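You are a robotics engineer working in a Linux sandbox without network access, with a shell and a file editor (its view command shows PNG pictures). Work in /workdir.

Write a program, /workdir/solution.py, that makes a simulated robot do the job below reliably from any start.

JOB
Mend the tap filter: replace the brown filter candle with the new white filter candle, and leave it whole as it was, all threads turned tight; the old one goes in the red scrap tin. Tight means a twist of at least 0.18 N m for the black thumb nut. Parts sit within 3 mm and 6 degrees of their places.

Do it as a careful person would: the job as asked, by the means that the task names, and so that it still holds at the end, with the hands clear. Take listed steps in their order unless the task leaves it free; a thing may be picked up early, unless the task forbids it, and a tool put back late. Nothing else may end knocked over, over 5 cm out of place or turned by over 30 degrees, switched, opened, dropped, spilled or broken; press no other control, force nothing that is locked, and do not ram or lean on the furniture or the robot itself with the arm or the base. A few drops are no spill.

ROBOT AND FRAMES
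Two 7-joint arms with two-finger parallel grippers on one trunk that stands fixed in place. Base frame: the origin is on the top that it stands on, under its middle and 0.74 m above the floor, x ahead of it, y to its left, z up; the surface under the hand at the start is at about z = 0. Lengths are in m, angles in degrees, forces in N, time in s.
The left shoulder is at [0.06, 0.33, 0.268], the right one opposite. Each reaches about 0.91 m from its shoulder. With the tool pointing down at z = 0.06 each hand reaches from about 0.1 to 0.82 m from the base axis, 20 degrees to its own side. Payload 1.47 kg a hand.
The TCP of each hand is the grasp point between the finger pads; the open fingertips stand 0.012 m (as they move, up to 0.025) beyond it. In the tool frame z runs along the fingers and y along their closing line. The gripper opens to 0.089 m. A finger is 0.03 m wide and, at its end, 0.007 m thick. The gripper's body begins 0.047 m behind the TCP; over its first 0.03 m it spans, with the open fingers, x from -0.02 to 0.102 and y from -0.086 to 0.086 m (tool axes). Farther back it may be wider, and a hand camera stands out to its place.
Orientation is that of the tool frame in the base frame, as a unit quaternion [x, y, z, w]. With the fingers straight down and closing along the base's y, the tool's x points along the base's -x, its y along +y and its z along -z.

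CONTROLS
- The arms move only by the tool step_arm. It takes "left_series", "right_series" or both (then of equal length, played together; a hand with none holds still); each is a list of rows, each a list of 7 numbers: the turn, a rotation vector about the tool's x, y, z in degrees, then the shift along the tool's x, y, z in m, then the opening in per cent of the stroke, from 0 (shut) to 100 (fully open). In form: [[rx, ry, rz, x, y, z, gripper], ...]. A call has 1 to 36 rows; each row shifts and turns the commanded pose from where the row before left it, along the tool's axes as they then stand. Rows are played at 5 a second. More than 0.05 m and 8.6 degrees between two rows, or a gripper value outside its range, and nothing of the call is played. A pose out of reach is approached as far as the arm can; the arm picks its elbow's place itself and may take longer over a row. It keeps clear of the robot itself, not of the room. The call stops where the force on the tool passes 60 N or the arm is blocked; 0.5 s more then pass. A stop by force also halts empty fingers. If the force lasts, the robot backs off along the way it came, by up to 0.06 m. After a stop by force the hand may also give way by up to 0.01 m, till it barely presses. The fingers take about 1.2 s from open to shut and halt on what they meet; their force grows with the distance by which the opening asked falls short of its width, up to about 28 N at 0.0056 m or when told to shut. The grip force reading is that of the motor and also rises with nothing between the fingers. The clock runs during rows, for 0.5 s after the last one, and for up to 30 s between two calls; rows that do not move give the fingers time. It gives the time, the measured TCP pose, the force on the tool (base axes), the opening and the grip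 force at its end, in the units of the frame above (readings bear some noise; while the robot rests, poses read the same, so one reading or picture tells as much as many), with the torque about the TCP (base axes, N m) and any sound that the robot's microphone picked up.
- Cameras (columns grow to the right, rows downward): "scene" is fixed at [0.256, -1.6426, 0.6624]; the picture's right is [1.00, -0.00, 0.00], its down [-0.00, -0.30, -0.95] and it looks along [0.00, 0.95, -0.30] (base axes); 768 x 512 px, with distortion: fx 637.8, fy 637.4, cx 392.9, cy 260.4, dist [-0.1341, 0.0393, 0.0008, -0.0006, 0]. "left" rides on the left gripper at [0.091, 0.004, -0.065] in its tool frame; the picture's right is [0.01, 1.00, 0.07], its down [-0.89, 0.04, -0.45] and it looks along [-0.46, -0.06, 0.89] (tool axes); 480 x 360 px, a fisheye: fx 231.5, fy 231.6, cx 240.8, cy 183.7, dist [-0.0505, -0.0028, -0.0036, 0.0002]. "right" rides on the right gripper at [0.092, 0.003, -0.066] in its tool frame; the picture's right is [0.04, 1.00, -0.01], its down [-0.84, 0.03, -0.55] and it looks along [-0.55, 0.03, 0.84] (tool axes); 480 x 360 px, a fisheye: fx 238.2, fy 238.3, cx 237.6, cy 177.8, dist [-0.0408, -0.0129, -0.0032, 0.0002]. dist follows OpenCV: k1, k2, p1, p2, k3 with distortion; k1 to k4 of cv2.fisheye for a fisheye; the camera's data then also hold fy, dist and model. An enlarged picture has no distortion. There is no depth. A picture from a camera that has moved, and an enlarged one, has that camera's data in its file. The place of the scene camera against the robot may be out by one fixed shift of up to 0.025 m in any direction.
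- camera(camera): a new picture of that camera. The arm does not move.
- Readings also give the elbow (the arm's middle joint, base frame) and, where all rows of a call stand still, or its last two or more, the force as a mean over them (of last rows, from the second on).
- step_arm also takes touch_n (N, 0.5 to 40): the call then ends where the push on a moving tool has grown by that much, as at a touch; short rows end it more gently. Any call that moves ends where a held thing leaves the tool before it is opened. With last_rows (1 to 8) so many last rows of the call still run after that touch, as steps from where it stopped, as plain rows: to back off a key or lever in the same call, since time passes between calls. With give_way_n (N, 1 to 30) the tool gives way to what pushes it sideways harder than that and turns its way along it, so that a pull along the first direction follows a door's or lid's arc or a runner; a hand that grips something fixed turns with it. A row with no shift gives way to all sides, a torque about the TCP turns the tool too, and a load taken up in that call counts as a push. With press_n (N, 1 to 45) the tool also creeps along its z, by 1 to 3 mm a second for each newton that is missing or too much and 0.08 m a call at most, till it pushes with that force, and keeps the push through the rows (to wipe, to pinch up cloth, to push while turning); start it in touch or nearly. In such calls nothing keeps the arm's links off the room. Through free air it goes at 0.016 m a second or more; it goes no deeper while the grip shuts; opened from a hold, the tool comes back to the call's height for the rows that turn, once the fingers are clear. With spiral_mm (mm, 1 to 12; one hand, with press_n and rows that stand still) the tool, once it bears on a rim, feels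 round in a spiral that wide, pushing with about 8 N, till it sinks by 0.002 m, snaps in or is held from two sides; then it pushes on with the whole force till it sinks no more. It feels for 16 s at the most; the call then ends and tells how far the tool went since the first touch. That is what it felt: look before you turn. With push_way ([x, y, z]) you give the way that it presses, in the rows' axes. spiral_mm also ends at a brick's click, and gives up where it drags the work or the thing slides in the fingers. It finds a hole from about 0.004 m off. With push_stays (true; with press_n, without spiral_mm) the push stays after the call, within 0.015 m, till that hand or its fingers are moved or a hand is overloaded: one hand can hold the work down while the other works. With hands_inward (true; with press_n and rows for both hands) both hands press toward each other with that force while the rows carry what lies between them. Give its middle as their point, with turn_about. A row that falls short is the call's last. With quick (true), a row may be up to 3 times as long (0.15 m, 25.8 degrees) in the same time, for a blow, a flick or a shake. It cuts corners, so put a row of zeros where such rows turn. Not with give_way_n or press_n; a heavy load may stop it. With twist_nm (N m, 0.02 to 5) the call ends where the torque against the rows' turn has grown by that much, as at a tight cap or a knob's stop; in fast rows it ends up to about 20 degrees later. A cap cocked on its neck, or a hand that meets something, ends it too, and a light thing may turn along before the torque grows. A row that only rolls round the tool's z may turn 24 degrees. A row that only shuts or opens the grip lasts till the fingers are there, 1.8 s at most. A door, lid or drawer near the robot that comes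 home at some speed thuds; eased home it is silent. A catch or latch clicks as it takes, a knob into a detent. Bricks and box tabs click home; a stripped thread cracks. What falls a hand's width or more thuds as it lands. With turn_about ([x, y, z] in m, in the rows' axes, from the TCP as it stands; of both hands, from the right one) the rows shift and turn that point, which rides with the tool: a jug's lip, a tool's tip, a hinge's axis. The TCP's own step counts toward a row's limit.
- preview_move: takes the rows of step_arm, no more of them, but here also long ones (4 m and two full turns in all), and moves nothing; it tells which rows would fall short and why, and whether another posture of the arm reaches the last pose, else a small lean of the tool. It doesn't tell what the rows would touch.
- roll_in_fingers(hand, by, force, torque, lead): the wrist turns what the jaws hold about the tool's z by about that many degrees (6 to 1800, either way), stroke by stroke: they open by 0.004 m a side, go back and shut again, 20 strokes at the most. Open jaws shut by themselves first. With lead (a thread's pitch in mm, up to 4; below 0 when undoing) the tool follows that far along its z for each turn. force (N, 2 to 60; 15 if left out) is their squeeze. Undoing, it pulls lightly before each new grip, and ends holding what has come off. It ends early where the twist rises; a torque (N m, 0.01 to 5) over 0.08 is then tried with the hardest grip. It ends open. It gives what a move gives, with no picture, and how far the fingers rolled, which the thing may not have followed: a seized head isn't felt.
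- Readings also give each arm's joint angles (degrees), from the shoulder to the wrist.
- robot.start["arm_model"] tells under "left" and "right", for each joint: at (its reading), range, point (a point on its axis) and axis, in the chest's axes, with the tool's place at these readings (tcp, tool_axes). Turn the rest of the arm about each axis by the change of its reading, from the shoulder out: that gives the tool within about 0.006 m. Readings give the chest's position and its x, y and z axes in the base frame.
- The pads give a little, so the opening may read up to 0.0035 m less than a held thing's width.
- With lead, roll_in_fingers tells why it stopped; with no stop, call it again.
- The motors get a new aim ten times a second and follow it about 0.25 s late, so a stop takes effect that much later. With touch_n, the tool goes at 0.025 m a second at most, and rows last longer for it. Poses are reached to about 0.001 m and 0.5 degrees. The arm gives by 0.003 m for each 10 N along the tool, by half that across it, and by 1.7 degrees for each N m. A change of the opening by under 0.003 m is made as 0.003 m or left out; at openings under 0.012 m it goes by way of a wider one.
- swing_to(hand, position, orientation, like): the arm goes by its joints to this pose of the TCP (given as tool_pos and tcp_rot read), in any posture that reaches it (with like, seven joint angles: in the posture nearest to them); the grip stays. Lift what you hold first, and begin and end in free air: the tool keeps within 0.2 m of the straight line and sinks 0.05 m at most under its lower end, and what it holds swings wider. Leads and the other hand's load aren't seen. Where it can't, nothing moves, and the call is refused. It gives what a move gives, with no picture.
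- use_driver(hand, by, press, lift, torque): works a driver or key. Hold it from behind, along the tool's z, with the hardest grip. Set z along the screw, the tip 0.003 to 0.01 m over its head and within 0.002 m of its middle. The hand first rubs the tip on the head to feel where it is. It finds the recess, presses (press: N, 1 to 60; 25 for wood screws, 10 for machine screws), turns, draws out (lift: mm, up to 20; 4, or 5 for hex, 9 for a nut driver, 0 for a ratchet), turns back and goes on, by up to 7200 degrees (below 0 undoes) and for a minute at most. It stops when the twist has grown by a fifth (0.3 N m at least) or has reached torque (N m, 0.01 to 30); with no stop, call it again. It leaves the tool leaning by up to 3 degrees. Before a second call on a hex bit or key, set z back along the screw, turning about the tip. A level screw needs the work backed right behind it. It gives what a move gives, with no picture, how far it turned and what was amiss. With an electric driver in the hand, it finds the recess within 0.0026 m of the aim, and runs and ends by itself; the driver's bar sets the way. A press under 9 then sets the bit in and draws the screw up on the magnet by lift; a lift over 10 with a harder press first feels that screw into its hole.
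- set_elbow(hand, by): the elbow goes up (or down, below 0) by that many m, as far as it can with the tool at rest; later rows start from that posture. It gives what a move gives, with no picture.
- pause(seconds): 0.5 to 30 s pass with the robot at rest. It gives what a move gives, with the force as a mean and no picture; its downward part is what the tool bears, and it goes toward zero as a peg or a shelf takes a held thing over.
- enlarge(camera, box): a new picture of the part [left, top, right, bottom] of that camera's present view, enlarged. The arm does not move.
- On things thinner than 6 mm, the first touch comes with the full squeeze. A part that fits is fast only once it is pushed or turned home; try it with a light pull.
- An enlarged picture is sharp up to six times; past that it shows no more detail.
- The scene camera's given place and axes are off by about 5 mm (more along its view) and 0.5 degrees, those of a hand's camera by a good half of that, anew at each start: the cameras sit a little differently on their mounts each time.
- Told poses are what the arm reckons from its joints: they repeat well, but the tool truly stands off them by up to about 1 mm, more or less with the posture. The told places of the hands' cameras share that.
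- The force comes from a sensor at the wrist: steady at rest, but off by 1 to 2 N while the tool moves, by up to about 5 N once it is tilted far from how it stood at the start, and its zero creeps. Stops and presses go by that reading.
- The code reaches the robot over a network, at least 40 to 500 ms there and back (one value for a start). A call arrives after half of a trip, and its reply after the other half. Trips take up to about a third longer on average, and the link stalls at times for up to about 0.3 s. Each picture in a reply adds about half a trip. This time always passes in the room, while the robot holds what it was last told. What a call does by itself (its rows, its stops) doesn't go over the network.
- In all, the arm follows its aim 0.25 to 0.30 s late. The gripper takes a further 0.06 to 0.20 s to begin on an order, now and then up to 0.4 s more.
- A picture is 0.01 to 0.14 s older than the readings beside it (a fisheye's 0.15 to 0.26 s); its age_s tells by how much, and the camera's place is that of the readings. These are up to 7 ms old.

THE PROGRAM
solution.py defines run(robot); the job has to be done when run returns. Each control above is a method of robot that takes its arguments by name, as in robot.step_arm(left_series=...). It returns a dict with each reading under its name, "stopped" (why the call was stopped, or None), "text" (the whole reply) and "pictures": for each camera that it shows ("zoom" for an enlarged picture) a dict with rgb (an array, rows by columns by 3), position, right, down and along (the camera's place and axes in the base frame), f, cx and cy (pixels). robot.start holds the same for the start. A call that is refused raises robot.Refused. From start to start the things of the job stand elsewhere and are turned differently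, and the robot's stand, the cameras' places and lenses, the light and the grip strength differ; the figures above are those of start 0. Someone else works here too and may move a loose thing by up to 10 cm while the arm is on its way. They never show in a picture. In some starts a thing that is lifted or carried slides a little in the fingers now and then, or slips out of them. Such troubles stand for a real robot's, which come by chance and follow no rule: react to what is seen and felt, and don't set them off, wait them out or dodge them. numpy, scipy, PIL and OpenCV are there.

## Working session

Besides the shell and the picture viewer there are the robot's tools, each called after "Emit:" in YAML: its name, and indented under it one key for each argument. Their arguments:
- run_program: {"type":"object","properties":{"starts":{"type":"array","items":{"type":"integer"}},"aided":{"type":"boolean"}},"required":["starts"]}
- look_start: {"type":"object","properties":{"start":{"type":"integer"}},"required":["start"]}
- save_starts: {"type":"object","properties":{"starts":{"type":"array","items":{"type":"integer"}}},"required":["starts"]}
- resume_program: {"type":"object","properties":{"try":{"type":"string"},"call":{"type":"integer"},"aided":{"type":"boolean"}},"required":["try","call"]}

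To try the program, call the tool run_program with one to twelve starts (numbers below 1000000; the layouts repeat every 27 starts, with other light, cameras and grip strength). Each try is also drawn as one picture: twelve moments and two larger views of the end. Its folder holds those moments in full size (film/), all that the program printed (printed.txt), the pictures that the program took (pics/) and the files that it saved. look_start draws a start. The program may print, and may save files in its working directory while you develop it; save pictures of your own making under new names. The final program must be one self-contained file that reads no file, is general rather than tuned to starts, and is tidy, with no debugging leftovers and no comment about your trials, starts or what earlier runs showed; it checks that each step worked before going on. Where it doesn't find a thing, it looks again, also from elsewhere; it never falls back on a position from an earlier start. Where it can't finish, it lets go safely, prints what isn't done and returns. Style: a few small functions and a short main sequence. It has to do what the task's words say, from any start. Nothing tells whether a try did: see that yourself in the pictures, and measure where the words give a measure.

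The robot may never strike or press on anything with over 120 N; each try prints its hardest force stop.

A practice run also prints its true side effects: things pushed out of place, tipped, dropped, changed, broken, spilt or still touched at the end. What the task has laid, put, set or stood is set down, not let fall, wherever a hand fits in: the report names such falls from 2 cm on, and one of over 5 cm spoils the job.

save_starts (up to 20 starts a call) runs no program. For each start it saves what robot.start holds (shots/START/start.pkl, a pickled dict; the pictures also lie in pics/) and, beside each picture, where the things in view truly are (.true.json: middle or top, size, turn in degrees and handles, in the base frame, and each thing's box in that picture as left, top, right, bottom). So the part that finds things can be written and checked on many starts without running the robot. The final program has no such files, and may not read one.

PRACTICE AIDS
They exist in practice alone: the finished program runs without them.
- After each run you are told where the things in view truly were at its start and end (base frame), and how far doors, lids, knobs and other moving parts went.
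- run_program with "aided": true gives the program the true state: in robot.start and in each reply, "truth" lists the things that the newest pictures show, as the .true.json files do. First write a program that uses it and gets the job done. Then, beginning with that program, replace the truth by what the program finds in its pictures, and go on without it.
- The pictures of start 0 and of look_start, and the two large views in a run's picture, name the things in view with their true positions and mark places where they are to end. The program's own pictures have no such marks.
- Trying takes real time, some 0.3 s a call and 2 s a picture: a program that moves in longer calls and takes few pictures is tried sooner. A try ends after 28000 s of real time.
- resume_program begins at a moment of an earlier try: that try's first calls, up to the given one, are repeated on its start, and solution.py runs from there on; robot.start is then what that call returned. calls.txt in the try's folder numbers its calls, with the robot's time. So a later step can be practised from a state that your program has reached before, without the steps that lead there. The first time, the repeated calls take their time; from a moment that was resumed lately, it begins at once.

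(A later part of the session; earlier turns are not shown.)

```bash
cd /workdir && cat src/d_hand.py src/e_bench.py
```

```text
# ---------------------------------------------------------------- one arm

class Hand:
    """Moves one arm and works its camera. aim is the commanded pose, load the part held, hold its pose in the tool."""

    def __init__(self, robot, side):
        self.robot, self.side, self.reading = robot, side, robot.start
        self.name, self.sense = f"{side} hand", 1 if side == "left" else -1
        self.shoulder = np.add(robot.start["chest position"], robot.start["arm_model"][side]["point"][0])
        self.aim, self.opening, self.resting = self.tool, STROKE, False
        self.load, self.hold, self.missed = None, None, []
        self.correction, self.measured = np.eye(4), False
        self.first_view = self.view(robot.start["pictures"][side])

    def read(self, name):
        return np.array(self.reading[f"{self.side}_{name}"])

    @property
    def tool(self):
        return pose(self.read("tool_pos"), Rotation.from_quat(self.read("tcp_rot")).as_rotvec(degrees=True))

    @property
    def wrist(self):
        """The last joint's angle, counted like a heading."""
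        return self.sense * self.read("joint angles")[6]

    def to_flange(self, tool):
        return transform(tool, -.247 * UP) - self.shoulder

    def wrist_at(self, tool):
        return wrapped(heading_of(tool) - bearing(self.to_flange(tool)) - 180)

    def strain(self, tool):
        """A cost of a pose: about 1 where the arm is nearly stretched, folded or wound up, more where it has failed."""
        span = self.to_flange(tool)
        along = span @ tool[:3, 2]
        stretch = np.hypot(along, np.sqrt(span @ span - along ** 2) - .076)
        return ((max(stretch - .57, .22 - stretch, 0) / .06) ** 4 + (self.wrist_at(tool) / 160) ** 8
                + 5 * sum(norm((tool - missed) * (1, 1, 2, 15)) < 1.1 for missed in self.missed))

    def play(self, steps, **options):
        """Play steps, given in the tool's frame. True if the call was stopped."""
        for done in range(0, len(steps), 36):
            chunk = steps[done:done + 36]
            percent = 100 * np.clip(self.opening / STROKE, 0, 1)
            rows = [np.r_[turn_of(step), step[:3, 3], percent].round(6).tolist() for step in chunk]
            self.reading = self.robot.step_arm(**{f"{self.side}_series": rows}, **options)
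            self.aim = np.linalg.multi_dot([self.aim, *chunk])
            error = inv(self.aim) @ self.tool
            astray = self.reading["stopped"] or norm(error[:3, 3]) > .004 or norm(turn_of(error)) > 2
            self.aim = self.aim @ part_of(error, 1 if astray else .25)
            if self.load and self.read("grip_width") < self.load.width - .007:
                lost, self.load = self.load, None
                lost.frame, lost.astray = self.tool @ self.hold, True
                raise Setback(f"the {lost.name} left the fingers")
            if self.reading["stopped"]:
                return True
        return False

    def follow(self, poses, pace=.04, **options):
        """Go through the poses along straight lines, by at most pace a row. True if stopped."""
        steps, here = [], self.aim
        for target in poses:
            start, whole = here, inv(here) @ target
            count = int(max(norm(whole[:3, 3]) / pace, norm(turn_of(whole)) / 8.4)) + 1
            for share in np.arange(1, count + 1) / count:
                steps.append(inv(here) @ start @ part_of(whole, share))
                here = here @ steps[-1]
        return self.play(steps, **options)

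    def move(self, *poses, pace=.04):
        """Go through the poses. If that fails, note it and go back."""
        path = [self.aim, *poses]
        if self.follow(poses, pace) or norm((self.tool - poses[-1]) * (1, 1, 1, 10)) > .15:
            self.missed.append(poses[-1])
            reached = np.argmin([norm((self.tool - tool) * (1, 1, 1, 10)) for tool in path[:-1]])
            self.follow(path[reached::-1], pace)
            raise Setback(f"the {self.name} did not get where it was sent")

    def feel(self, target, force=4, pace=.005):
        """Go slowly toward the target. True if something was touched on the way."""
        return self.follow([target], pace, touch_n=force)

    def roll(self, angle, advance, pace=23.9, **options):
        """Turn about the fingers' axis, clockwise from above, and advance along it. True if stopped."""
        count = int(abs(angle) / pace) + 1
        return self.play([pose(UP * advance / count, UP * angle / count)] * count, **options)

    def jaws(self, opening):
        self.opening = opening
        self.play([np.eye(4)])

    def grip(self, part):
        """Shut the fingers on a part and give way to it if it pushes them sideways."""
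        before = self.read("force")
        self.jaws(part.width - .012)
        if abs(self.read("grip_width") - part.width) > .0045:
            raise Setback(f"the fingers did not get hold of the {part.name}")
        push = (self.read("force") - before) * (1, 1, 0)
        if norm(push) > 2:
            self.follow([pose(np.clip(push, -6, 6) * .00025) @ self.aim])

    def release(self):
        part, self.load = self.load, None
        part.frame = self.tool @ self.hold
        self.jaws(part.width + .02)

    def overhead(self, direction, distance, wrist=0):
        """A pose high above the table, at that direction and distance from the shoulder."""
        return tool_pose(transform(pose(self.shoulder, UP * direction), X * distance + UP * .1), direction + 180 + wrist)

    def swing(self, target):
        """Go by the joints, with the elbow up, from one high pose to another."""
        like = [-self.sense * bearing(self.to_flange(target)), -30, 0, 110, 0, 95, self.sense * self.wrist_at(target)]
        self.reading = self.robot.swing_to(hand=self.side, position=target[:3, 3].tolist(), like=np.array(like).tolist(),
                                           orientation=Rotation.from_matrix(target[:3, :3]).as_quat().tolist())
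        self.aim, self.resting = self.tool, False

    def view(self, picture):
        in_front = [(self.tool @ self.hold, self.load.radius, self.load.height)] if self.load else []
        return View(picture, self.tool, self.read("grip_width"), self.correction, in_front)

    def look(self):
        self.reading = self.robot.pause(seconds=.5)
        return self.view(self.robot.camera(camera=self.side)["pictures"][self.side])

    def close_up(self, shape, frame):
        """An enlarged view of a shape at that pose."""
        corners = np.array([(x * (drum.radius + .004), y * (drum.radius + .004), z) for drum in shape
                            for x, y in ((1, 0), (0, 1), (-1, 0), (0, -1), *product((-.7, .7), repeat=2))
                            for z in (drum.low, drum.high)])
        pixels = self.first_view.project(transform(self.first_view.tool @ inv(self.tool) @ frame, corners))
        size = self.first_view.size
        half = np.clip(np.ptp(pixels, axis=0).max() / 2 + 8, 50, size.min() / 2 - 1)
        middle = np.clip((pixels.min(axis=0) + pixels.max(axis=0)) / 2, half, size - half)
        box = np.r_[middle - half, middle + half].astype(int).tolist()
        return self.view(self.robot.enlarge(camera=self.side, box=box)["pictures"]["zoom"])


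def hand_balls(opening):
    """The hand as balls (x, y, z, radius) in the tool's frame: fingers, knuckles, body, wrist and camera."""
    balls = [(0, 0, z, .048) for z in (-.09, -.14, -.19, -.24)] + [(.088, 0, -.07, .025), (.06, 0, -.1, .03)]
    for side in (-1, 1):
        balls += [(0, side * (opening / 2 + .002), fingertip(opening) - .015, .015),
                  (0, side * (opening / 2 + .025), -.045, .022)]
    return np.array(balls)


def lift_needed(tool, balls, obstacles, margin):
    """How far the balls would have to rise to clear the obstacles, which are posts (x, y, top, radius)."""
    centres = transform(tool, balls[:, :3])
    gaps = norm(centres[:, None, :2] - obstacles[:, :2], axis=2) - balls[:, 3:] - obstacles[:, 3]
    return np.where(gaps < margin, obstacles[:, 2] + margin - centres[:, 2:] + balls[:, 3:], 0).max(initial=0)



def crowding(tool, balls, obstacles):
    """A cost of a pose for coming near the obstacles."""
    return sum(cost for margin, cost in ((0, 20), (.012, 2), (.03, .2)) if lift_needed(tool, balls, obstacles, margin))


# ---------------------------------------------------------------- the bench and what is on it

class Part:
    """A part of the filter: its seat's height on the foot, and the width and height at which the fingertips take it."""

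    def __init__(self, name, shape, seat, width, fingers):
        self.name, self.shape, self.seat, self.width, self.fingers = name, shape, seat, width, fingers
        self.frame, self.astray = None, False

    def rescale(self, scale):
        self.shape = sized(self.shape, scale)
        self.seat, self.width, self.fingers = self.seat * scale, self.width * scale, self.fingers * scale

    @property
    def radius(self):
        return max(drum.radius for drum in self.shape)

    @property
    def height(self):
        return max(drum.high for drum in self.shape)

    @property
    def middle(self):
        return transform(self.frame, UP * self.height / 2)

    def hold(self, lean=0):
        """Its pose in the tool when it is taken from above, with the fingers leaning that much."""
        return inv(tool_pose(UP * (self.fingers + .004), 0, lean) @ pose(UP * (.004 - fingertip(self.width))))


SURVEY = [("left", (.48, .05, .42), 15, 0), ("left", (.28, .12, .42), 20, -15),
          ("right", (.48, -.28, .42), 190, -20), ("right", (.28, -.14, .42), -20, -15)]
SECOND_SURVEY = [("left", (.40, .28, .42), 190, -15), ("left", (.38, -.02, .42), 180, -15),
                 ("right", (.50, -.10, .42), -15, -10), ("right", (.36, -.36, .42), 90, -25)]
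BOARD_TOP, TIN_FLOOR = .010, .004


class Bench:
    """Knows where things are and takes the hands among them. stack lists the parts on the rod."""

    def __init__(self, robot):
        self.hands = {side: Hand(robot, side) for side in ("left", "right")}
        self.troubles = Setback, robot.Refused
        self.old = Part("brown candle", CANDLE, .037, .035, .070)
        self.new = Part("white candle", CANDLE, .037, .035, .070)
        self.tube = Part("clear tube", TUBE, .031, .0555, .080)
        self.lid = Part("lid", LID, .1287, .031, .015)
        self.nut = Part("thumb nut", NUT, .153, .0255, .0035)
        self.parts = [self.old, self.new, self.tube, self.lid, self.nut]
        self.stack = [self.old, self.tube, self.lid, self.nut]
        self.foot, self.scale = pose(), 1
        self.tin = self.board = self.free = self.tall = None

    @property
    def table(self):
        return self.foot[2, 3]

    @property
    def rod_top(self):
        return self.table + ROD_TOP * self.scale

    def other(self, hand):
        return next(each for each in self.hands.values() if each is not hand)

    def hand_for(self, place):
        """The hand that can best spin above a place."""
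        def cost(hand):
            away = place - hand.shoulder
            return (hand.strain(tool_pose((*place[:2], .22), bearing(away) + 180))
                    + norm(away[:2]) + 100 * max(.25 - norm(away[:2]), 0))
        return min(self.hands.values(), key=cost)

    def frame_of(self, part):
        return raised(self.foot, part.seat) if part in self.stack else part.frame

    def loose(self, *but):
        return [part for part in self.parts if part not in (*self.stack, *but)]

    def scrapped(self, part):
        return (part is self.old and part not in self.stack and norm((part.middle - self.tin)[:2]) < .04
                and not any(hand.load is part for hand in self.hands.values()))

    def filter_shape(self):
        """The foot with the parts on it, less the edges that are faint or whose height is unsure."""
        shape = sized(FOOT, self.scale)
        for part in self.stack:
            plain = part is self.lid or (part is self.stack[-1] and part is not self.nut)
            shape += [drum._replace(edges=drum.edges * plain) for drum in sized(part.shape, 1, part.seat)]
        return shape

    def obstacles(self, hand, *but):
        """Posts (x, y, top, radius) for all but the given parts: the robot's own, the things', the unknown ground."""
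        posts = [(0, 0, .1, .07), (-.01, 0, 1, .03), (*self.foot[:2, 3], .03, .09),
                 (*self.tin[:2], .03, .1), (*self.board[:2], .02, .13)]
        posts += [(*each.shoulder[:2], 1, .09 if each is hand else .12) for each in self.hands.values()]
        if not set(but) & {*self.stack, "rod"}:
            posts.append((*self.foot[:2, 3], ROD_TOP * self.scale, .03))
        for part in self.loose(*but):
            ends = transform(part.frame, np.outer([0, .5, 1], UP * part.height))
            posts += [(x, y, max(z - self.table, 2 * part.radius), part.radius) for x, y, z in ends]
        unknown = CELLS[::4, ::4][self.tall[::4, ::4]]
        return np.vstack([posts, np.c_[unknown + UP * .27, np.full(len(unknown), .01)]]) + (0, 0, self.table, 0)

    def travel(self, hand, target):
        """Go to the target round the shoulder, the mast and the other hand, and over all else."""
        balls, start = hand_balls(hand.opening), hand.aim
        if hand.load:
            sag = hand.load.radius * max(np.hypot(*(tool @ hand.hold)[:2, 2]) for tool in (start, target))
            ends = transform(hand.hold, np.outer([hand.load.radius - sag, hand.load.height], UP))
            balls = np.vstack([balls, np.c_[ends, [hand.load.radius] * 2]])
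        turn = (hand.wrist_at(target) - hand.wrist
                + wrapped(bearing(hand.to_flange(target)) - bearing(hand.to_flange(start))))
        turn += wrapped(heading_of(target) - heading_of(start) - turn)
        lean = turn_of(inv(pose(turn=UP * turn) @ start) @ target)
        ends = np.array([start[:3, 3], target[:3, 3]])
        obstacles = np.array([(0, 0, self.table, 2), *(post for post in self.obstacles(hand, hand.load) if post[2] < .5)])
        shoulders, path = [(each.shoulder[:2], .26) for each in self.hands.values()], []
        for share in np.linspace(0, 1, int(max(norm(ends[1] - ends[0]) / .025, np.hypot(turn, norm(lean)) / 8)) + 2):
            point = ends[0] + (ends[1] - ends[0]) * share
            for centre, berth in ((self.other(hand).aim[:2, 3], .25), (0, .18), *shoulders):
                usual = np.interp(share, (0, 1), norm(ends[:, :2] - centre, axis=1))
                wanted = min(berth, usual + .2 * norm(ends[1] - ends[0]) * np.sin(np.pi * share))
                point[:2] = centre + (point[:2] - centre) * max(1, wanted / norm(point[:2] - centre))
            path.append(pose(point, UP * turn * share) @ pose(turn=turn_of(start)) @ pose(turn=lean * share))
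        lifts = ndimage.maximum_filter1d([lift_needed(tool, balls, obstacles, .015) for tool in path], 3)
        hand.move(*map(raised, path, lifts), target, pace=.03 if hand.load else .048)

    def gate(self, hand, tool):
        """The high pose by which the hand comes to a place on the bench or leaves it."""
        for direction in np.linspace(bearing(hand.to_flange(tool)), 60 * hand.sense, 12):
            gate = hand.overhead(direction, .28, np.clip(hand.wrist_at(tool), -140, 140))
            if norm((gate - self.other(hand).aim)[:2, 3]) > .33 and norm(gate[:2, 3]) > .2:
                break
        return gate

    def rest(self, hand):
        if not hand.resting:
            if hand.aim[2, 3] < .35:
                self.travel(hand, self.gate(hand, hand.aim))
            hand.swing(hand.overhead(60 * hand.sense, .42))
            hand.resting = True

    def bring(self, hand, target, alone=True):
        if alone:
            self.rest(self.other(hand))
        if hand.resting:
            hand.swing(self.gate(hand, target))
        self.travel(hand, target)

    def stance(self, hand, part, frame, hold, lift, *but):
        """The cost and the tool pose of the best way to have a part at that pose, turned anyhow about its axis."""
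        balls, obstacles = hand_balls(part.width + .02), self.obstacles(hand, part, *but)
        tools = [frame @ pose(turn=UP * spin) @ inv(hold) for spin in range(0, 360, 15)]
        return min(((hand.strain(tool) + hand.strain(raised(tool, lift)) + crowding(tool, balls, obstacles)
                     + 100 * (abs(tool[2, 1]) > .2 or tool[2, 2] > -.5)
                     + abs(hand.wrist_at(tool) - hand.wrist) / 2000, tool) for tool in tools), key=first)

    def look_round(self, hand, place):
        """Take the hand's camera round a place and yield a view from each side."""
        hand.opening = hand.opening if hand.load else STROKE
        for wrist, lean, height in ((120, 0, .27), (40, -25, .21), (-40, 10, .215), (-120, 0, .215)):
            balls, obstacles, options = hand_balls(hand.opening), self.obstacles(hand, "rod", hand.load), []
            for shift, share in product(grid(.16, .04), (1, .5, 0)):
                tool = tool_pose(shift + (*place[:2], self.table + height),
                                 bearing(place - hand.shoulder) + 180 + wrist, lean * share)
                options.append((hand.strain(tool) + crowding(tool, balls, obstacles) + 20 * norm(shift) - share / 2, tool))
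            self.bring(hand, min(options, key=first)[1])
            yield hand.look()
```

```bash
cd /workdir && cat src/f_find.py
```

```text
# ---------------------------------------------------------------- finding and measuring

def survey(bench):
    """Look over the table from above for the filter, the white candle, the tin and free room."""
    for hand in sorted(bench.hands.values(), key=lambda hand: -hand.sense * hand.aim[1, 3]):
        hand.move(raised(hand.aim, max(.38 - hand.aim[2, 3], 0)))
        bench.rest(hand)
    views = []
    for outlooks in (SURVEY, SECOND_SURVEY):
        for side, *place in outlooks:
            hand = bench.hands[side]
            bench.rest(bench.other(hand))
            hand.swing(tool_pose(*place))
            views.append(hand.look())
        if read_survey(bench, views):
            return
    raise Setback("the filter, the white candle and the tin were not all found")


def read_survey(bench, views):
    bench.free = np.any([ndimage.binary_opening(ndimage.binary_closing(table_colours(view, 0)[1]), iterations=2)
                         for view in views], axis=0)
    places = [place for place in CELLS[16:160:12, 8::12].reshape(-1, 3) if bench.free[cells_near(place, .09)].any()]
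    score, bench.foot = search(views, bench.filter_shape(), [pose(place) for place in places], grid(.03, .003))
    tins = [tin for tin in (find_tin(view, 0) for view in views) if tin is not None]
    if score < .55 or not tins:
        return False
    bench.tin = min(tins, key=lambda tin: norm(tin - bench.foot[:3, 3]))
    known = bench.free | cells_near(bench.tin, .1) | cells_near(bench.foot[:3, 3], .09)
    bench.tall = distance_to(distance_to(known) > .075) < .075
    room = distance_to(bench.tall | cells_near(bench.foot[:3, 3], .04)) > .035
    frames = [pose(place + UP * .006) for place in places if room[cell_of(place)]]
    score, bench.new.frame = search(views, CANDLE, frames, grid(.03, .003))
    bench.board = bench.new.middle
    return score > .55


def touch_table(bench):
    """Feel how high the table is, at a free spot near the filter."""
    hand = bench.hand_for(bench.foot[:3, 3])
    place = parking_place(bench, hand)
    low = raised(bench.stance(hand, bench.nut, pose(place), bench.nut.hold(), .05)[1], -bench.nut.fingers)
    hand.opening = 0
    bench.bring(hand, raised(low, .06))
    if not is_bare(bench, hand.look(), place) or abs(lower(hand, raised(low, -.005))) > .011:
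        bench.free &= ~cells_near(place, .04)
        raise Setback("the table was not felt where it should be")
    bench.foot[2, 3] = hand.tool[2, 3] - fingertip(0)
    bench.new.frame[2, 3] = bench.table + BOARD_TOP


def measure(bench, hand):
    """Look at the filter from several sides: for its place and size, and for how the camera sits on the hand."""
    views = []
    for view in bench.look_round(hand, bench.foot[:3, 3]):
        spot_filter(bench, hand, view)
        views.append(hand.close_up(bench.filter_shape(), bench.foot))
    found = fit(views, bench.filter_shape(), bench.foot, (.005, .005, .0003), camera=(.004, .3), reach=.006,
                scale=.002 if bench.other(hand).measured else .03)
    if found.support < .45:
        raise Setback("the filter could not be measured")
    bench.foot, bench.scale = found.frame, bench.scale * found.scale
    hand.correction, hand.measured = found.correction, True
    for part in bench.parts:
        part.rescale(found.scale)


def spot_filter(bench, hand, view):
    """Find the filter roughly in a whole picture; if it is gone, look round for it."""
    shape = bench.filter_shape()
    score, frame = search([view], shape, [bench.foot], grid(.012, .001))
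    if score < .5:
        views = list(bench.look_round(hand, bench.foot[:3, 3]))
        score, frame = search(views, shape, [pose(shift) @ bench.foot for shift in grid(.12, .04)], grid(.02, .002))
        if score > .5:
            bench.foot = frame
        raise Setback("the filter is not where it was")
    bench.foot = frame


def locate_filter(bench, hand, view):
    spot_filter(bench, hand, view)
    shape = bench.filter_shape()
    found = fit([hand.close_up(shape, bench.foot)], shape, bench.foot, (.003, .003, 0))
    if found.support < .35:
        raise Setback("the filter does not look as it should")
    bench.foot = found.frame


def locate(bench, hand, part):
    """Measure the exact place of a part that is about where it was."""
    view = hand.look()
    if part in bench.stack:
        return locate_filter(bench, hand, view)
    frames = part.frame, search([view], part.shape, [part.frame], grid(.012, .001))[1]
    view = hand.close_up(part.shape, part.frame)
    found = best_fit(view, part.shape, frames, np.where(abs(part.frame[2, :3]) > .7, .0008, .003))
    if found.support < .34:
        part.astray = True
        raise Setback(f"the {part.name} is not where it was")
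    part.frame = found.frame


def resting_poses(bench, part, place):
    """The poses in which a part may have come to rest at a place: standing or, if it is long, lying."""
    grounds = [0, BOARD_TOP] + [FOOT_TOP] * int(norm((place - bench.foot[:3, 3])[:2]) < .07)
    ways = [pose(UP * part.height / 2)]
    if part.height > 2 * part.radius:
        ways += [pose(UP * part.radius, UP * heading) @ pose(turn=Y * 90) for heading in range(0, 180, 10)]
    return [pose((*place[:2], bench.table + ground)) @ way @ pose(-UP * part.height / 2) for ground in grounds for way in ways]


def has_room(bench, part, frame):
    """Whether a part can be at that pose, for all the other things."""
    middle = transform(frame, UP * part.height / 2)
    on_foot = middle[2] - bench.table > .025 + (part.height / 2 if frame[2, 2] > .7 else part.radius)
    return (norm((middle - bench.foot[:3, 3])[:2]) > (.02 if on_foot else .07) and not bench.tall[cell_of(middle)]
            and all(norm((middle - other.middle)[:2]) > other.radius + .01 for other in bench.loose(part)))


def seek(bench, part):
    """Look round for a part that has fallen or been moved. It may have dropped onto the rod."""
    place, seated = part.middle, raised(bench.foot, part.seat)
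    views = list(bench.look_round(bench.hand_for(place), place))
    matches = [search(views, part.shape, [frame], grid(.02, .002), 3)
               for spot in place + grid(.16, .04) for frame in resting_poses(bench, part, spot)]
    matches = [(score, frame) for score, frame in matches if has_room(bench, part, frame)]
    options = []
    for score, frame in [search(views, part.shape, [seated], grid(.002, .001), 3), *sorted(matches, key=first)[-8:]]:
        found = fit(views, part.shape, frame, (.004, .004, .004), tilt=(3, 3), reach=.004)
        options.append((score + found.support, found.frame))
    merit, frame = max(options, key=first)
    if merit < .85:
        raise Setback(f"the {part.name} was not found")
    part.frame, part.astray = frame, False
    if norm((frame - seated)[:2, 3]) < .008:
        bench.stack.append(part)
    elif tilt_of(frame[:3, 2]) < 5:
        part.frame = pose(frame[:3, 3])
    elif tilt_of(frame[:3, 2]) > 45:
        ends = frame, frame @ pose(UP * part.height, Y * 180)
        part.frame = min(((bench.stance(hand, part, end, part.hold(45), .05)[0] + 10 * norm((end[:3, 3] - place)[:2]), end)
                          for end in ends for hand in bench.hands.values()), key=first)[1]


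def check_hold(hand, view):
    """Measure how the part sits in the fingers: about as it was taken, or slid and swivelled."""
    part, held = hand.load, hand.tool @ hand.hold
    frames = [hand.tool @ pose(UP * .012, Y * angle) @ pose(UP * -.012) @ hand.hold for angle in range(-15, 16, 3)]
    shifts = grid(.012, .001)[:, [0, 2, 1]] @ hand.tool[:3, :3].T
    moved = search([view.unmasked()], part.shape, frames, shifts)[1]
    view = hand.close_up(part.shape, moved).unmasked()
    sight = (moved - view.camera)[:3, 3]
    kept = best_fit(view, part.shape, [held @ pose(X * shift) for shift in (0, -.002, .002)],
                    (.002, .0003, .001), tilt=(.1, .2), reach=.0015)
    slid = best_fit(view, part.shape, [pose(sight * share) @ moved for share in (0, -.02, .02)],
                    (.002, .0003, .002), tilt=(.3, 2), reach=.0015)
    found = slid if slid.support > kept.support + .08 else kept
    if found.support > .3:
        hand.hold = inv(hand.tool) @ found.frame


def parking_place(bench, hand):
    """A free spot near the filter that the hand reaches with ease."""
    taken = ~bench.free | cells_near(bench.foot[:3, 3], .09) | cells_near(bench.tin, .09) | cells_near(bench.board, .12)
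    for part in bench.loose(hand.load):
        taken |= cells_near(part.middle, .045)
    cost = (norm(CELLS - bench.foot[:3, 3], axis=2) + 20 * np.maximum(.05 - distance_to(taken), 0)
            + 2 * np.maximum(.1 - distance_to(bench.tall | cells_near(np.zeros(2), .08)), 0)
            + 10 * np.maximum(abs(norm(CELLS[..., :2] - hand.shoulder[:2], axis=2) - .45) - .17, 0))
    return CELLS[np.unravel_index(cost.argmin(), cost.shape)] + UP * bench.table


def is_bare(bench, view, place):
    seen, wood, *_ = table_colours(view, bench.table)
    spot = cells_near(place, .04) & seen
    return wood[spot].sum() >= .6 * spot.sum()
```

```bash
cd /workdir && cat src/g_job.py src/z_dev.py src/zz_tmp.py build.sh lg.sh
```

```text
# ---------------------------------------------------------------- handling

def reach_for(bench, hand, part, lean=0):
    """Bring the open fingers over the part and look at it. Gives the pose for gripping it."""
    if not hand.measured:
        measure(bench, hand)
    hand.opening, frame, hold = part.width + .02, bench.frame_of(part), part.hold(lean)
    grasp = bench.stance(hand, part, frame, hold, clearance(bench, part))[1]
    top = bench.rod_top if part in bench.stack else frame[2, 3] + part.height
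    bench.bring(hand, at_height(grasp, top + .045))
    locate(bench, hand, part)
    return bench.frame_of(part) @ inv(frame) @ grasp


def close_in(hand, grasp):
    hand.move(at_height(grasp, hand.aim[2, 3]))
    if hand.feel(grasp) and hand.tool[2, 3] > grasp[2, 3] + .007:
        raise Setback("the fingers met something on their way down")


def clearance(bench, part):
    """How far a part has to rise to come off the rod, or else off its peg or the table."""
    return bench.rod_top - bench.table - part.seat + .016 if part in bench.stack else .035


def take(bench, part, goal, leans=(0,)):
    """Pick up a part with the hand and the hold that suit both its place and its goal. Gives the hand."""
    options, lift = [], clearance(bench, part)
    rise = bench.rod_top + .03 - goal[2] if norm((goal - bench.foot[:3, 3])[:2]) < .01 else .04
    for hand, lean in product(bench.hands.values(), leans):
        if hand.load is part:
            return hand
        hold = part.hold(lean)
        cost = (bench.stance(hand, part, bench.frame_of(part), hold, lift)[0]
                + bench.stance(hand, part, pose(goal), hold, rise, "rod")[0])
        options.append((cost + abs(lean) / 60 + .2 * hand.resting - .2 * hand.measured, hand, lean))
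    _, hand, lean = min(options, key=first)
    close_in(hand, reach_for(bench, hand, part, lean))
    hand.grip(part)
    hand.load, hand.hold, start = part, part.hold(lean), hand.aim
    if part in bench.stack:
        part.frame = bench.frame_of(part)
        bench.stack.remove(part)
    hand.move(raised(start, .003), raised(start, lift), pace=.012)
    return hand


def hover(bench, hand, place, height, *but):
    """Carry the held part, upright, to that height over a place, and look."""
    bench.bring(hand, raised(bench.stance(hand, hand.load, pose(place), hand.hold, height, *but)[1], height))
    view = hand.look()
    check_hold(hand, view)
    return view


def upright_at(hand, place):
    """The tool pose, nearest to the present one, that has the held part standing at a place."""
    return pose(place, UP * heading_of(hand.aim @ hand.hold)) @ inv(hand.hold)


def lower(hand, target):
    """Go straight down to about the target, till the hand bears. Gives how far above the target that was."""
    hand.move(at_height(target, hand.aim[2, 3]))
    if hand.aim[2, 3] < target[2, 3] + .012 or not hand.feel(raised(target, .009)):
        hand.feel(raised(target, -.014), pace=.002)
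    return hand.tool[2, 3] - target[2, 3]


def set_down(hand, place):
    """Stand the held part at a place and let go. False if something is in the way."""
    part = hand.load
    if lower(hand, upright_at(hand, place)) > .006:
        hand.move(raised(hand.aim, .03))
        return False
    hand.release()
    part.frame = pose(place)
    hand.move(raised(hand.aim, .04))
    return True


def park(bench, hand):
    place = parking_place(bench, hand)
    if not (is_bare(bench, hover(bench, hand, place, .035), place) and set_down(hand, place)):
        bench.free &= ~cells_near(place, .02)
        raise Setback(f"the spot for the {hand.load.name} was not free")


def seat(hand, height):
    """Lower the held part slowly till the tool is at that height, feeling round where it catches on a rim."""
    for _ in range(6):
        before = hand.tool[2, 3]
        hand.feel(at_height(hand.aim, height - .004), 5, .002)
        if hand.tool[2, 3] < height + .0035:
            return True
        if hand.tool[2, 3] > before - .001:
            hand.play([np.eye(4)] * 2, press_n=8, spiral_mm=3)
            if hand.tool[2, 3] > before - .003:
                break
    return False


def put_on_rod(bench, hand):
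    """Thread the held part onto the rod and lower it to its seat."""
    part = hand.load
    depth = bench.rod_top - bench.table - part.seat
    locate_filter(bench, hand, hover(bench, hand, raised(bench.foot, part.seat)[:3, 3], depth + .03, "rod"))
    target = upright_at(hand, raised(bench.foot, part.seat)[:3, 3])
    hand.move(raised(target, depth + .012), pace=.012)
    home = target[2, 3]
    if not (seat(hand, home + depth - .008) and (lower(hand, at_height(hand.aim, home)) < .003 or seat(hand, home))):
        hand.move(at_height(hand.aim, home + depth + .02), pace=.012)
        raise Setback(f"the {part.name} did not go down to its seat")
    hand.release()
    bench.stack.append(part)
    hand.move(at_height(hand.aim, bench.rod_top + .045))


# ---------------------------------------------------------------- the thumb nut

PITCH, THREAD, TIGHT = .00125, .008, .3


def steadying_pose(bench, hand):
    """A pose with the shut fingertips on the foot and the hand leaning away from the rod."""
    balls, obstacles = hand_balls(0)[:6], bench.obstacles(hand, "rod")
    home, options = bearing(hand.shoulder - bench.foot[:3, 3]), []
    for aside, roll in product(range(-40, 141, 10), (-90, 90)):
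        side = home - hand.sense * aside
        spot = transform(bench.foot @ pose(turn=UP * side), np.array([.041, 0, FOOT_TOP]) * bench.scale)
        tool = tool_pose(spot + UP * .004, side + 180, 40) @ pose(-UP * fingertip(0), UP * roll)
        options.append((hand.strain(tool) + hand.strain(raised(tool, .04)) + crowding(tool, balls, obstacles)
                        + abs(aside - 20) / 200, tool))
    return min(options, key=first)[1]


def steady(bench, helper, worker):
    """Press the foot onto the table, so that it does not turn with the nut."""
    helper.opening, target = 0, inv(bench.foot) @ steadying_pose(bench, helper)
    bench.bring(helper, raised(bench.foot @ target, .01) @ pose(UP * -.04), alone=False)
    locate_filter(bench, worker, worker.look())
    helper.move(raised(bench.foot @ target, .011))
    if abs(lower(helper, bench.foot @ target)) > .008:
        raise Setback("the foot could not be held down")
    helper.play([np.eye(4)] * 6, press_n=20, push_stays=True, push_way=(-helper.tool[2, :3]).tolist())


def take_nut(bench):
    """Set one hand's open fingers round the nut, just over the lid, with the other hand holding the foot."""
    worker = bench.hand_for(bench.foot[:3, 3])
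    grasp = reach_for(bench, worker, bench.nut)
    steady(bench, bench.other(worker), worker)
    on_lid = raised(bench.foot, bench.lid.seat + bench.lid.height)
    close_in(worker, on_lid @ pose(turn=UP * heading_of(grasp)) @ inv(bench.nut.hold()))
    return worker, worker.aim[2, 3]


def regrip(hand, nut, level, wrist):
    hand.jaws(nut.width + .008)
    hand.roll(hand.wrist - wrist, hand.aim[2, 3] - level)
    hand.grip(nut)


def unscrew(bench):
    """Turn the nut off its thread, till it follows a light pull."""
    worker, level = take_nut(bench)
    for stroke in range(1, 17):
        regrip(worker, bench.nut, level, -145)
        worker.roll(-300, -PITCH * 300 / 360)
        before = worker.aim
        if stroke * PITCH * 300 / 360 > THREAD and not worker.feel(raised(before, .007), 6, .0012):
            worker.feel(raised(before, -.001), pace=.002)
            bench.nut.seat += THREAD
            return let_go(bench)
    raise Setback("the nut did not come off its thread")


def tighten(bench):
    """Run the nut down its thread, then turn it slowly till it has twice withstood the twist."""
    worker, level = take_nut(bench)
    for stroke in range(1, 17):
        regrip(worker, bench.nut, level, 145)
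        if worker.roll(300, PITCH * 300 / 360, 23.9 if stroke < 6 else 10, twist_nm=.12):
            for _ in range(2):
                regrip(worker, bench.nut, level, 70)
                if not worker.roll(70, 0, 2, twist_nm=TIGHT):
                    break
            else:
                bench.nut.seat -= THREAD
                return let_go(bench)
    raise Setback("the nut did not get tight")


# ---------------------------------------------------------------- the job

def let_go(bench):
    """Open an empty hand and raise it; a hand that held the foot down goes to rest."""
    busy = [hand for hand in bench.hands.values() if not hand.resting and not hand.load and hand.aim[2, 3] < .35]
    for hand in busy:
        if hand.opening:
            hand.jaws(min(hand.opening + .03, STROKE))
    for hand in sorted(busy, key=lambda hand: hand.opening):
        if hand.opening:
            hand.follow([at_height(hand.aim, max(bench.rod_top + .045, hand.aim[2, 3]))])
        else:
            hand.follow([raised(hand.aim, .015), raised(hand.aim, .03) @ pose(UP * -.04)])
            bench.rest(hand)


def gather(bench):
    """Find the parts that have gone astray and stand up those that have fallen over."""
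    for part in bench.loose():
        if part.astray:
            seek(bench, part)
        if tilt_of(bench.frame_of(part)[:3, 2]) > 45 and not bench.scrapped(part):
            park(bench, take(bench, part, parking_place(bench, bench.hand_for(part.middle)), [45]))


def take_off(bench, part):
    if part in bench.stack or norm((part.middle - bench.foot[:3, 3])[:2]) < .1 or any(h.load for h in bench.hands.values()):
        park(bench, take(bench, part, parking_place(bench, bench.hand_for(bench.foot[:3, 3]))))


def scrap(bench, part):
    if bench.scrapped(part):
        return
    floor = UP * (bench.table + TIN_FLOOR)
    hand = take(bench, part, bench.tin + floor, (0, -20, -35, -45))
    views = chain([hover(bench, hand, bench.tin + floor, .04)], bench.look_round(hand, bench.tin))
    tin = next((tin for tin in (find_tin(view, bench.table) for view in views) if tin is not None), None)
    if tin is None:
        raise Setback("the tin is not in sight")
    bench.tin = tin
    if norm((hand.tool @ hand.hold)[:3, 3] - tin - floor) > .05:
        hover(bench, hand, tin + floor, .04)
    if not set_down(hand, tin + floor):
        raise Setback("the brown candle did not get down to the tin's floor")
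    locate(bench, hand, part)


def put_back(bench, part):
    put_on_rod(bench, take(bench, part, raised(bench.foot, part.seat)[:3, 3]))


def persist(bench, step, *things):
    """Do a step, starting it anew after a setback. True if it got done."""
    for attempt in range(10):
        try:
            if attempt:
                let_go(bench)
            if attempt and attempt % 3 == 0:
                unload(bench)
            if bench.board is not None:
                gather(bench)
            step(bench, *things)
            return True
        except bench.troubles as trouble:
            print(f"Setback: {trouble}.")
    return False


def unload(bench):
    for hand in bench.hands.values():
        if hand.load:
            park(bench, hand)


def finish(bench):
    """Set down what is still held and take the hands away."""
    unload(bench)
    for hand in bench.hands.values():
        bench.rest(hand)


def run(robot):
    bench = Bench(robot)
    steps = [(survey,), (touch_table,), (unscrew,),
             *((take_off, part) for part in (bench.nut, bench.lid, bench.tube)), (scrap, bench.old),
             *((put_back, part) for part in (bench.new, bench.tube, bench.lid, bench.nut)), (tighten,)]
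    while steps and persist(bench, *steps[0]):
        del steps[0]
    persist(bench, finish)
    for step, *things in steps:
        print("Not done:", step.__name__.replace("_", " "), *(thing.name for thing in things))


# ================================================================ DEV ONLY
import pickle as _pk, time as _time, traceback as _tb
_D = dict(calls=0, truth={}, bench=None, n=0, clock=0)
_NAMES = {'brown candle': 'brown filter candle', 'white candle': 'white filter candle', 'clear tube': 'clear filter tube', 'lid': 'blue filter lid', 'thumb nut': 'black thumb nut'}
def _log(*a):
    with open('log.txt', 'a') as f: print(*a, file=f)
def _mm(v): return (np.array(v) * 1000).round(1).tolist()
class _Robot:
    def __init__(s, r):
        s.r, s.start, s.Refused = r, r.start, r.Refused
        s.note(r.start)
    def note(s, rep):
        for t in rep.get('truth') or []:
            o = _D['truth'].get(t['name'])
            if 'centre' in t and o and (norm(np.subtract(o['centre'], t['centre'])) > .0025 or abs(o.get('tilt', 0) - t.get('tilt', 0)) > 1 or ('foot' in t['name'] and abs(o['yaw'] - t['yaw']) > 1)):
                _log('  T', t['name'], o['centre'], '->', t['centre'], 'yaw', t.get('yaw'), 'tilt', t.get('tilt'))
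            _D['truth'][t['name']] = t
    def __getattr__(s, name):
        def call(**kw):
            try: rep = getattr(s.r, name)(**kw)
            except s.r.Refused as e:
                _log('!! REFUSED', name, e); raise
            _D['calls'] += 1; _D['clock'] = rep.get('clock', _D['clock'])
            if name in ('step_arm', 'swing_to', 'roll_in_fingers'):
                k = kw.get('hand') or ('left' if 'left_series' in kw else 'right')
                tool = pose(rep[k + '_tool_pos'], Rotation.from_quat(rep[k + '_tcp_rot']).as_rotvec(degrees=True))
                o = {a: b for a, b in kw.items() if a in ('touch_n', 'twist_nm', 'press_n', 'spiral_mm')}
                ex = [l[:150] for l in rep['text'].split('\n') if not l.startswith(('left_', 'right_', 'chest', 'clock', 'right joints', 'left joints', 'stopped in', 'stops so'))]
                _log('   c%d' % _D['calls'], 't%.0f' % rep['clock'], k[0], name[:5], len(kw.get(k + '_series', [])), *o.items(), rep[k + '_tool_pos'], 'h%.0f l%.1f' % (heading_of(tool), 180 - tilt_of(tool[:3, 2])), 'F', rep[k + '_force'], 'Tz', rep[k + '_wrist_torque'][2], 'w', rep[k + '_grip_width'], 'j', np.round(rep[k + '_joint angles']).astype(int).tolist(), ('STOP ' + rep['stopped'][11:90]) if rep['stopped'] else '', *(['EXTRA'] + ex if ex else []))
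            if name in ('camera', 'enlarge'): s.note(rep)
            return rep
        return call
def _pack(v):
    if hasattr(v, '_id'): return dict(ref=v._id, in_front=v.in_front)
    v._id = _D['ids'] = _D.get('ids', 0) + 1
    p = dict(v.picture); p['rgb'] = cv2.imencode('.jpg', p['rgb'], [cv2.IMWRITE_JPEG_QUALITY, 97, cv2.IMWRITE_JPEG_SAMPLING_FACTOR, cv2.IMWRITE_JPEG_SAMPLING_FACTOR_444])[1]
    return dict(picture=p, tool=v.tool, opening=v.opening, camera=v.camera, in_front=v.in_front, id=v._id)
def _dump(kind, **kw):
    _D['n'] += 1
    with open('data.pkl', 'ab') as f: _pk.dump(dict(kind=kind, n=_D['n'], call=_D['calls'], truth=dict(_D['truth']), ctx=_D.get('ctx'), **kw), f)
    return _D['n']
_fit, _search = fit, search
def fit(views, shape, frame, *a, **kw):
    r = _fit(views, shape, frame, *a, **kw)
    n = _dump('fit', views=[_pack(v) for v in views], shape=[tuple(d) for d in shape], frame=frame, a=a, kw=kw, result=tuple(r))
    _log('  fit#%d' % n, 'support %.2f' % r.support, 'moved', _mm((r.frame - frame)[:3, 3]), *(['scale %.4f' % r.scale, 'cam', _mm(r.correction[:3, 3]), turn_of(r.correction).round(2)] if 'camera' in kw else []))
    return r
def search(views, shape, frames, shifts, *a):
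    r = _search(views, shape, frames, shifts, *a)
    if a and len(shifts) > 100: return r
    n = _dump('search', views=[_pack(v) for v in views], shape=[tuple(d) for d in shape], frames=np.array(frames, 'f'), shifts=shifts.astype('f'), result=r)
    _log('  search#%d' % n, len(frames), 'score %.2f' % r[0], _mm(r[1][:3, 3]))
    return r
def _cmp(part, frame):
    t = _D['truth'].get(_NAMES[part.name])
    return ('err', _mm(transform(frame, UP * part.height / 2) - t['centre']), 'tilt %.1f' % tilt_of(frame[:3, 2]), 'true', t['tilt']) if t else ()
def _cmpfoot(b):
    t = _D['truth'].get('blue filter foot')
    return ('err', _mm(b.foot[:3, 3] - [*t['centre'][:2], t['foot_top_z'][0]]), 'scale %.3f true %.3f' % (b.scale, sum(t['size']) / .472)) if t else (_mm(b.foot[:3, 3]), '%.3f' % b.scale)
def _wrap(owner, name, after=None, head=False):
    f = owner[name] if isinstance(owner, dict) else getattr(owner, name)
    def g(*a, **kw):
        tag = ' '.join([name] + [getattr(x, 'name', None) or getattr(x, 'side', '') for x in a if isinstance(x, (Part, Hand))])
        if head: _log('#' * head, tag, 'c%d t%.0f' % (_D['calls'], _D['clock']))
        old = _D.get('ctx'); _D['ctx'] = tag + ''.join(' ' + x.load.name for x in a if isinstance(x, Hand) and x.load)
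        try: r = f(*a, **kw)
        finally: _D['ctx'] = old
        if after: _log(' =', tag, *after(r, *a))
        return r
    g.__name__, g.__doc__ = f.__name__, f.__doc__
    if isinstance(owner, dict): owner[name] = g
    else: setattr(owner, name, g)
_G = globals()
_wrap(_G, 'measure', lambda r, b, *a: _cmpfoot(b), 2)
_wrap(_G, 'touch_table', lambda r, b, *a: _cmpfoot(b), 2)
_wrap(_G, 'survey', lambda r, b: (*_cmpfoot(b), *_cmp(b.new, b.new.frame), b.tin.round(3), _D['truth'].get('scrap', {}).get('top')), 2)
_wrap(_G, 'locate_filter', lambda r, b, *a: _cmpfoot(b)[:2])
_wrap(_G, 'locate', lambda r, b, h, p: () if p in b.stack else _cmp(p, p.frame))
_wrap(_G, 'seek', lambda r, b, p: ('stack' * (p in b.stack), *_cmp(p, b.frame_of(p))), 1)
_wrap(_G, 'check_hold', lambda r, h, *a: (h.load.name, 'hold', _mm((h.hold - h.load.hold())[:3, 3]), 'axis', np.degrees(h.hold[:2, 2]).round(1), *_cmp(h.load, h.tool @ h.hold)))
_wrap(_G, 'lower', lambda r, *a: ['%.1f' % (r * 1000)])
_wrap(_G, 'find_tin', lambda r, *a: [r if r is None else r.round(3)])
_wrap(_G, 'take', lambda r, *a: [r.side, 'lean %.0f' % (180 - tilt_of(r.hold[:3, 2]))])
for _n in 'unscrew tighten take_off scrap put_back finish'.split(): _wrap(_G, _n, head=2)
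for _n in 'park put_on_rod steady let_go'.split(): _wrap(_G, _n, head=1)
_print = print
def print(*a, **kw):
    if 'file' not in kw: _log('!!', *a, 'c%d' % _D['calls'])
    _print(*a, **kw)
_persist = persist
def persist(bench, step, *things):
    state = {k: v for k, v in vars(bench).items() if k in ('foot', 'scale', 'tin', 'board', 'free', 'tall')}
    state.update(parts=[dict(vars(p), shape=[tuple(d) for d in p.shape]) for p in bench.parts], stack=[bench.parts.index(p) for p in bench.stack],
                 hands={k: {a: getattr(h, a) for a in ('aim', 'opening', 'resting', 'correction')} for k, h in bench.hands.items()})
    _dump('state', state=state, step=step.__name__)
    return _persist(bench, step, *things)
_run = run
def run(robot):
    t = _time.time()
    try: _run(_Robot(robot))
    except Exception as e:
        _log('!! CRASH', _tb.format_exc()); print('CRASH', repr(e))
    _log('END real %.0f s cpu %.0f' % (_time.time() - t, _time.process_time()))
_take_off, _put_on_rod, _tighten = take_off, put_on_rod, tighten
def take_off(bench, part):
    _take_off(bench, part)
    if part is bench.tube:
        _dump('round', views=[_pack(v) for v in bench.look_round(bench.hand_for(part.middle), part.middle + (.03, .03, 0))])
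def _after(bench, hand):
    hand.look()
    _dump('seated', views=[_pack(hand.close_up(bench.filter_shape(), bench.foot))], foot=bench.foot, scale=bench.scale, stack=len(bench.stack))
def put_on_rod(bench, hand):
    _put_on_rod(bench, hand); _after(bench, hand)
def tighten(bench):
    _tighten(bench); _after(bench, bench.hand_for(bench.foot[:3, 3]))
#!/bin/bash
cd /workdir
if [ "$1" = final ]; then cat src/[a-y]_*.py > solution.py; else cat src/[a-y]_*.py src/z_dev.py $@ > solution.py; fi
python3 -c "import ast;ast.parse(open('solution.py').read());exec(open('solution.py').read())"; wc -l solution.py; date
#!/bin/bash
# lg.sh dir from to : compact log between call numbers
awk -v a=$2 -v b=$3 '{ if (match($0,/^   c[0-9]+/)) c=substr($0,5,RLENGTH-4)+0; if (c>=a && c<=b) print }' runs/$1/log.txt | grep -v 'search#' | sed -E "s/ j \[[^]]*\]//; s/ step_//; s/\('([a-z])[a-z_]*', ([0-9.]+)\)/\1\2/g; s/, / /g; s/STOP row ([0-9]+) \([a-z]+ hand\):/STOP\1/; s/the force on the tool changed.*/touch/; s/^ +//" | cut -c1-${4:-170}
```

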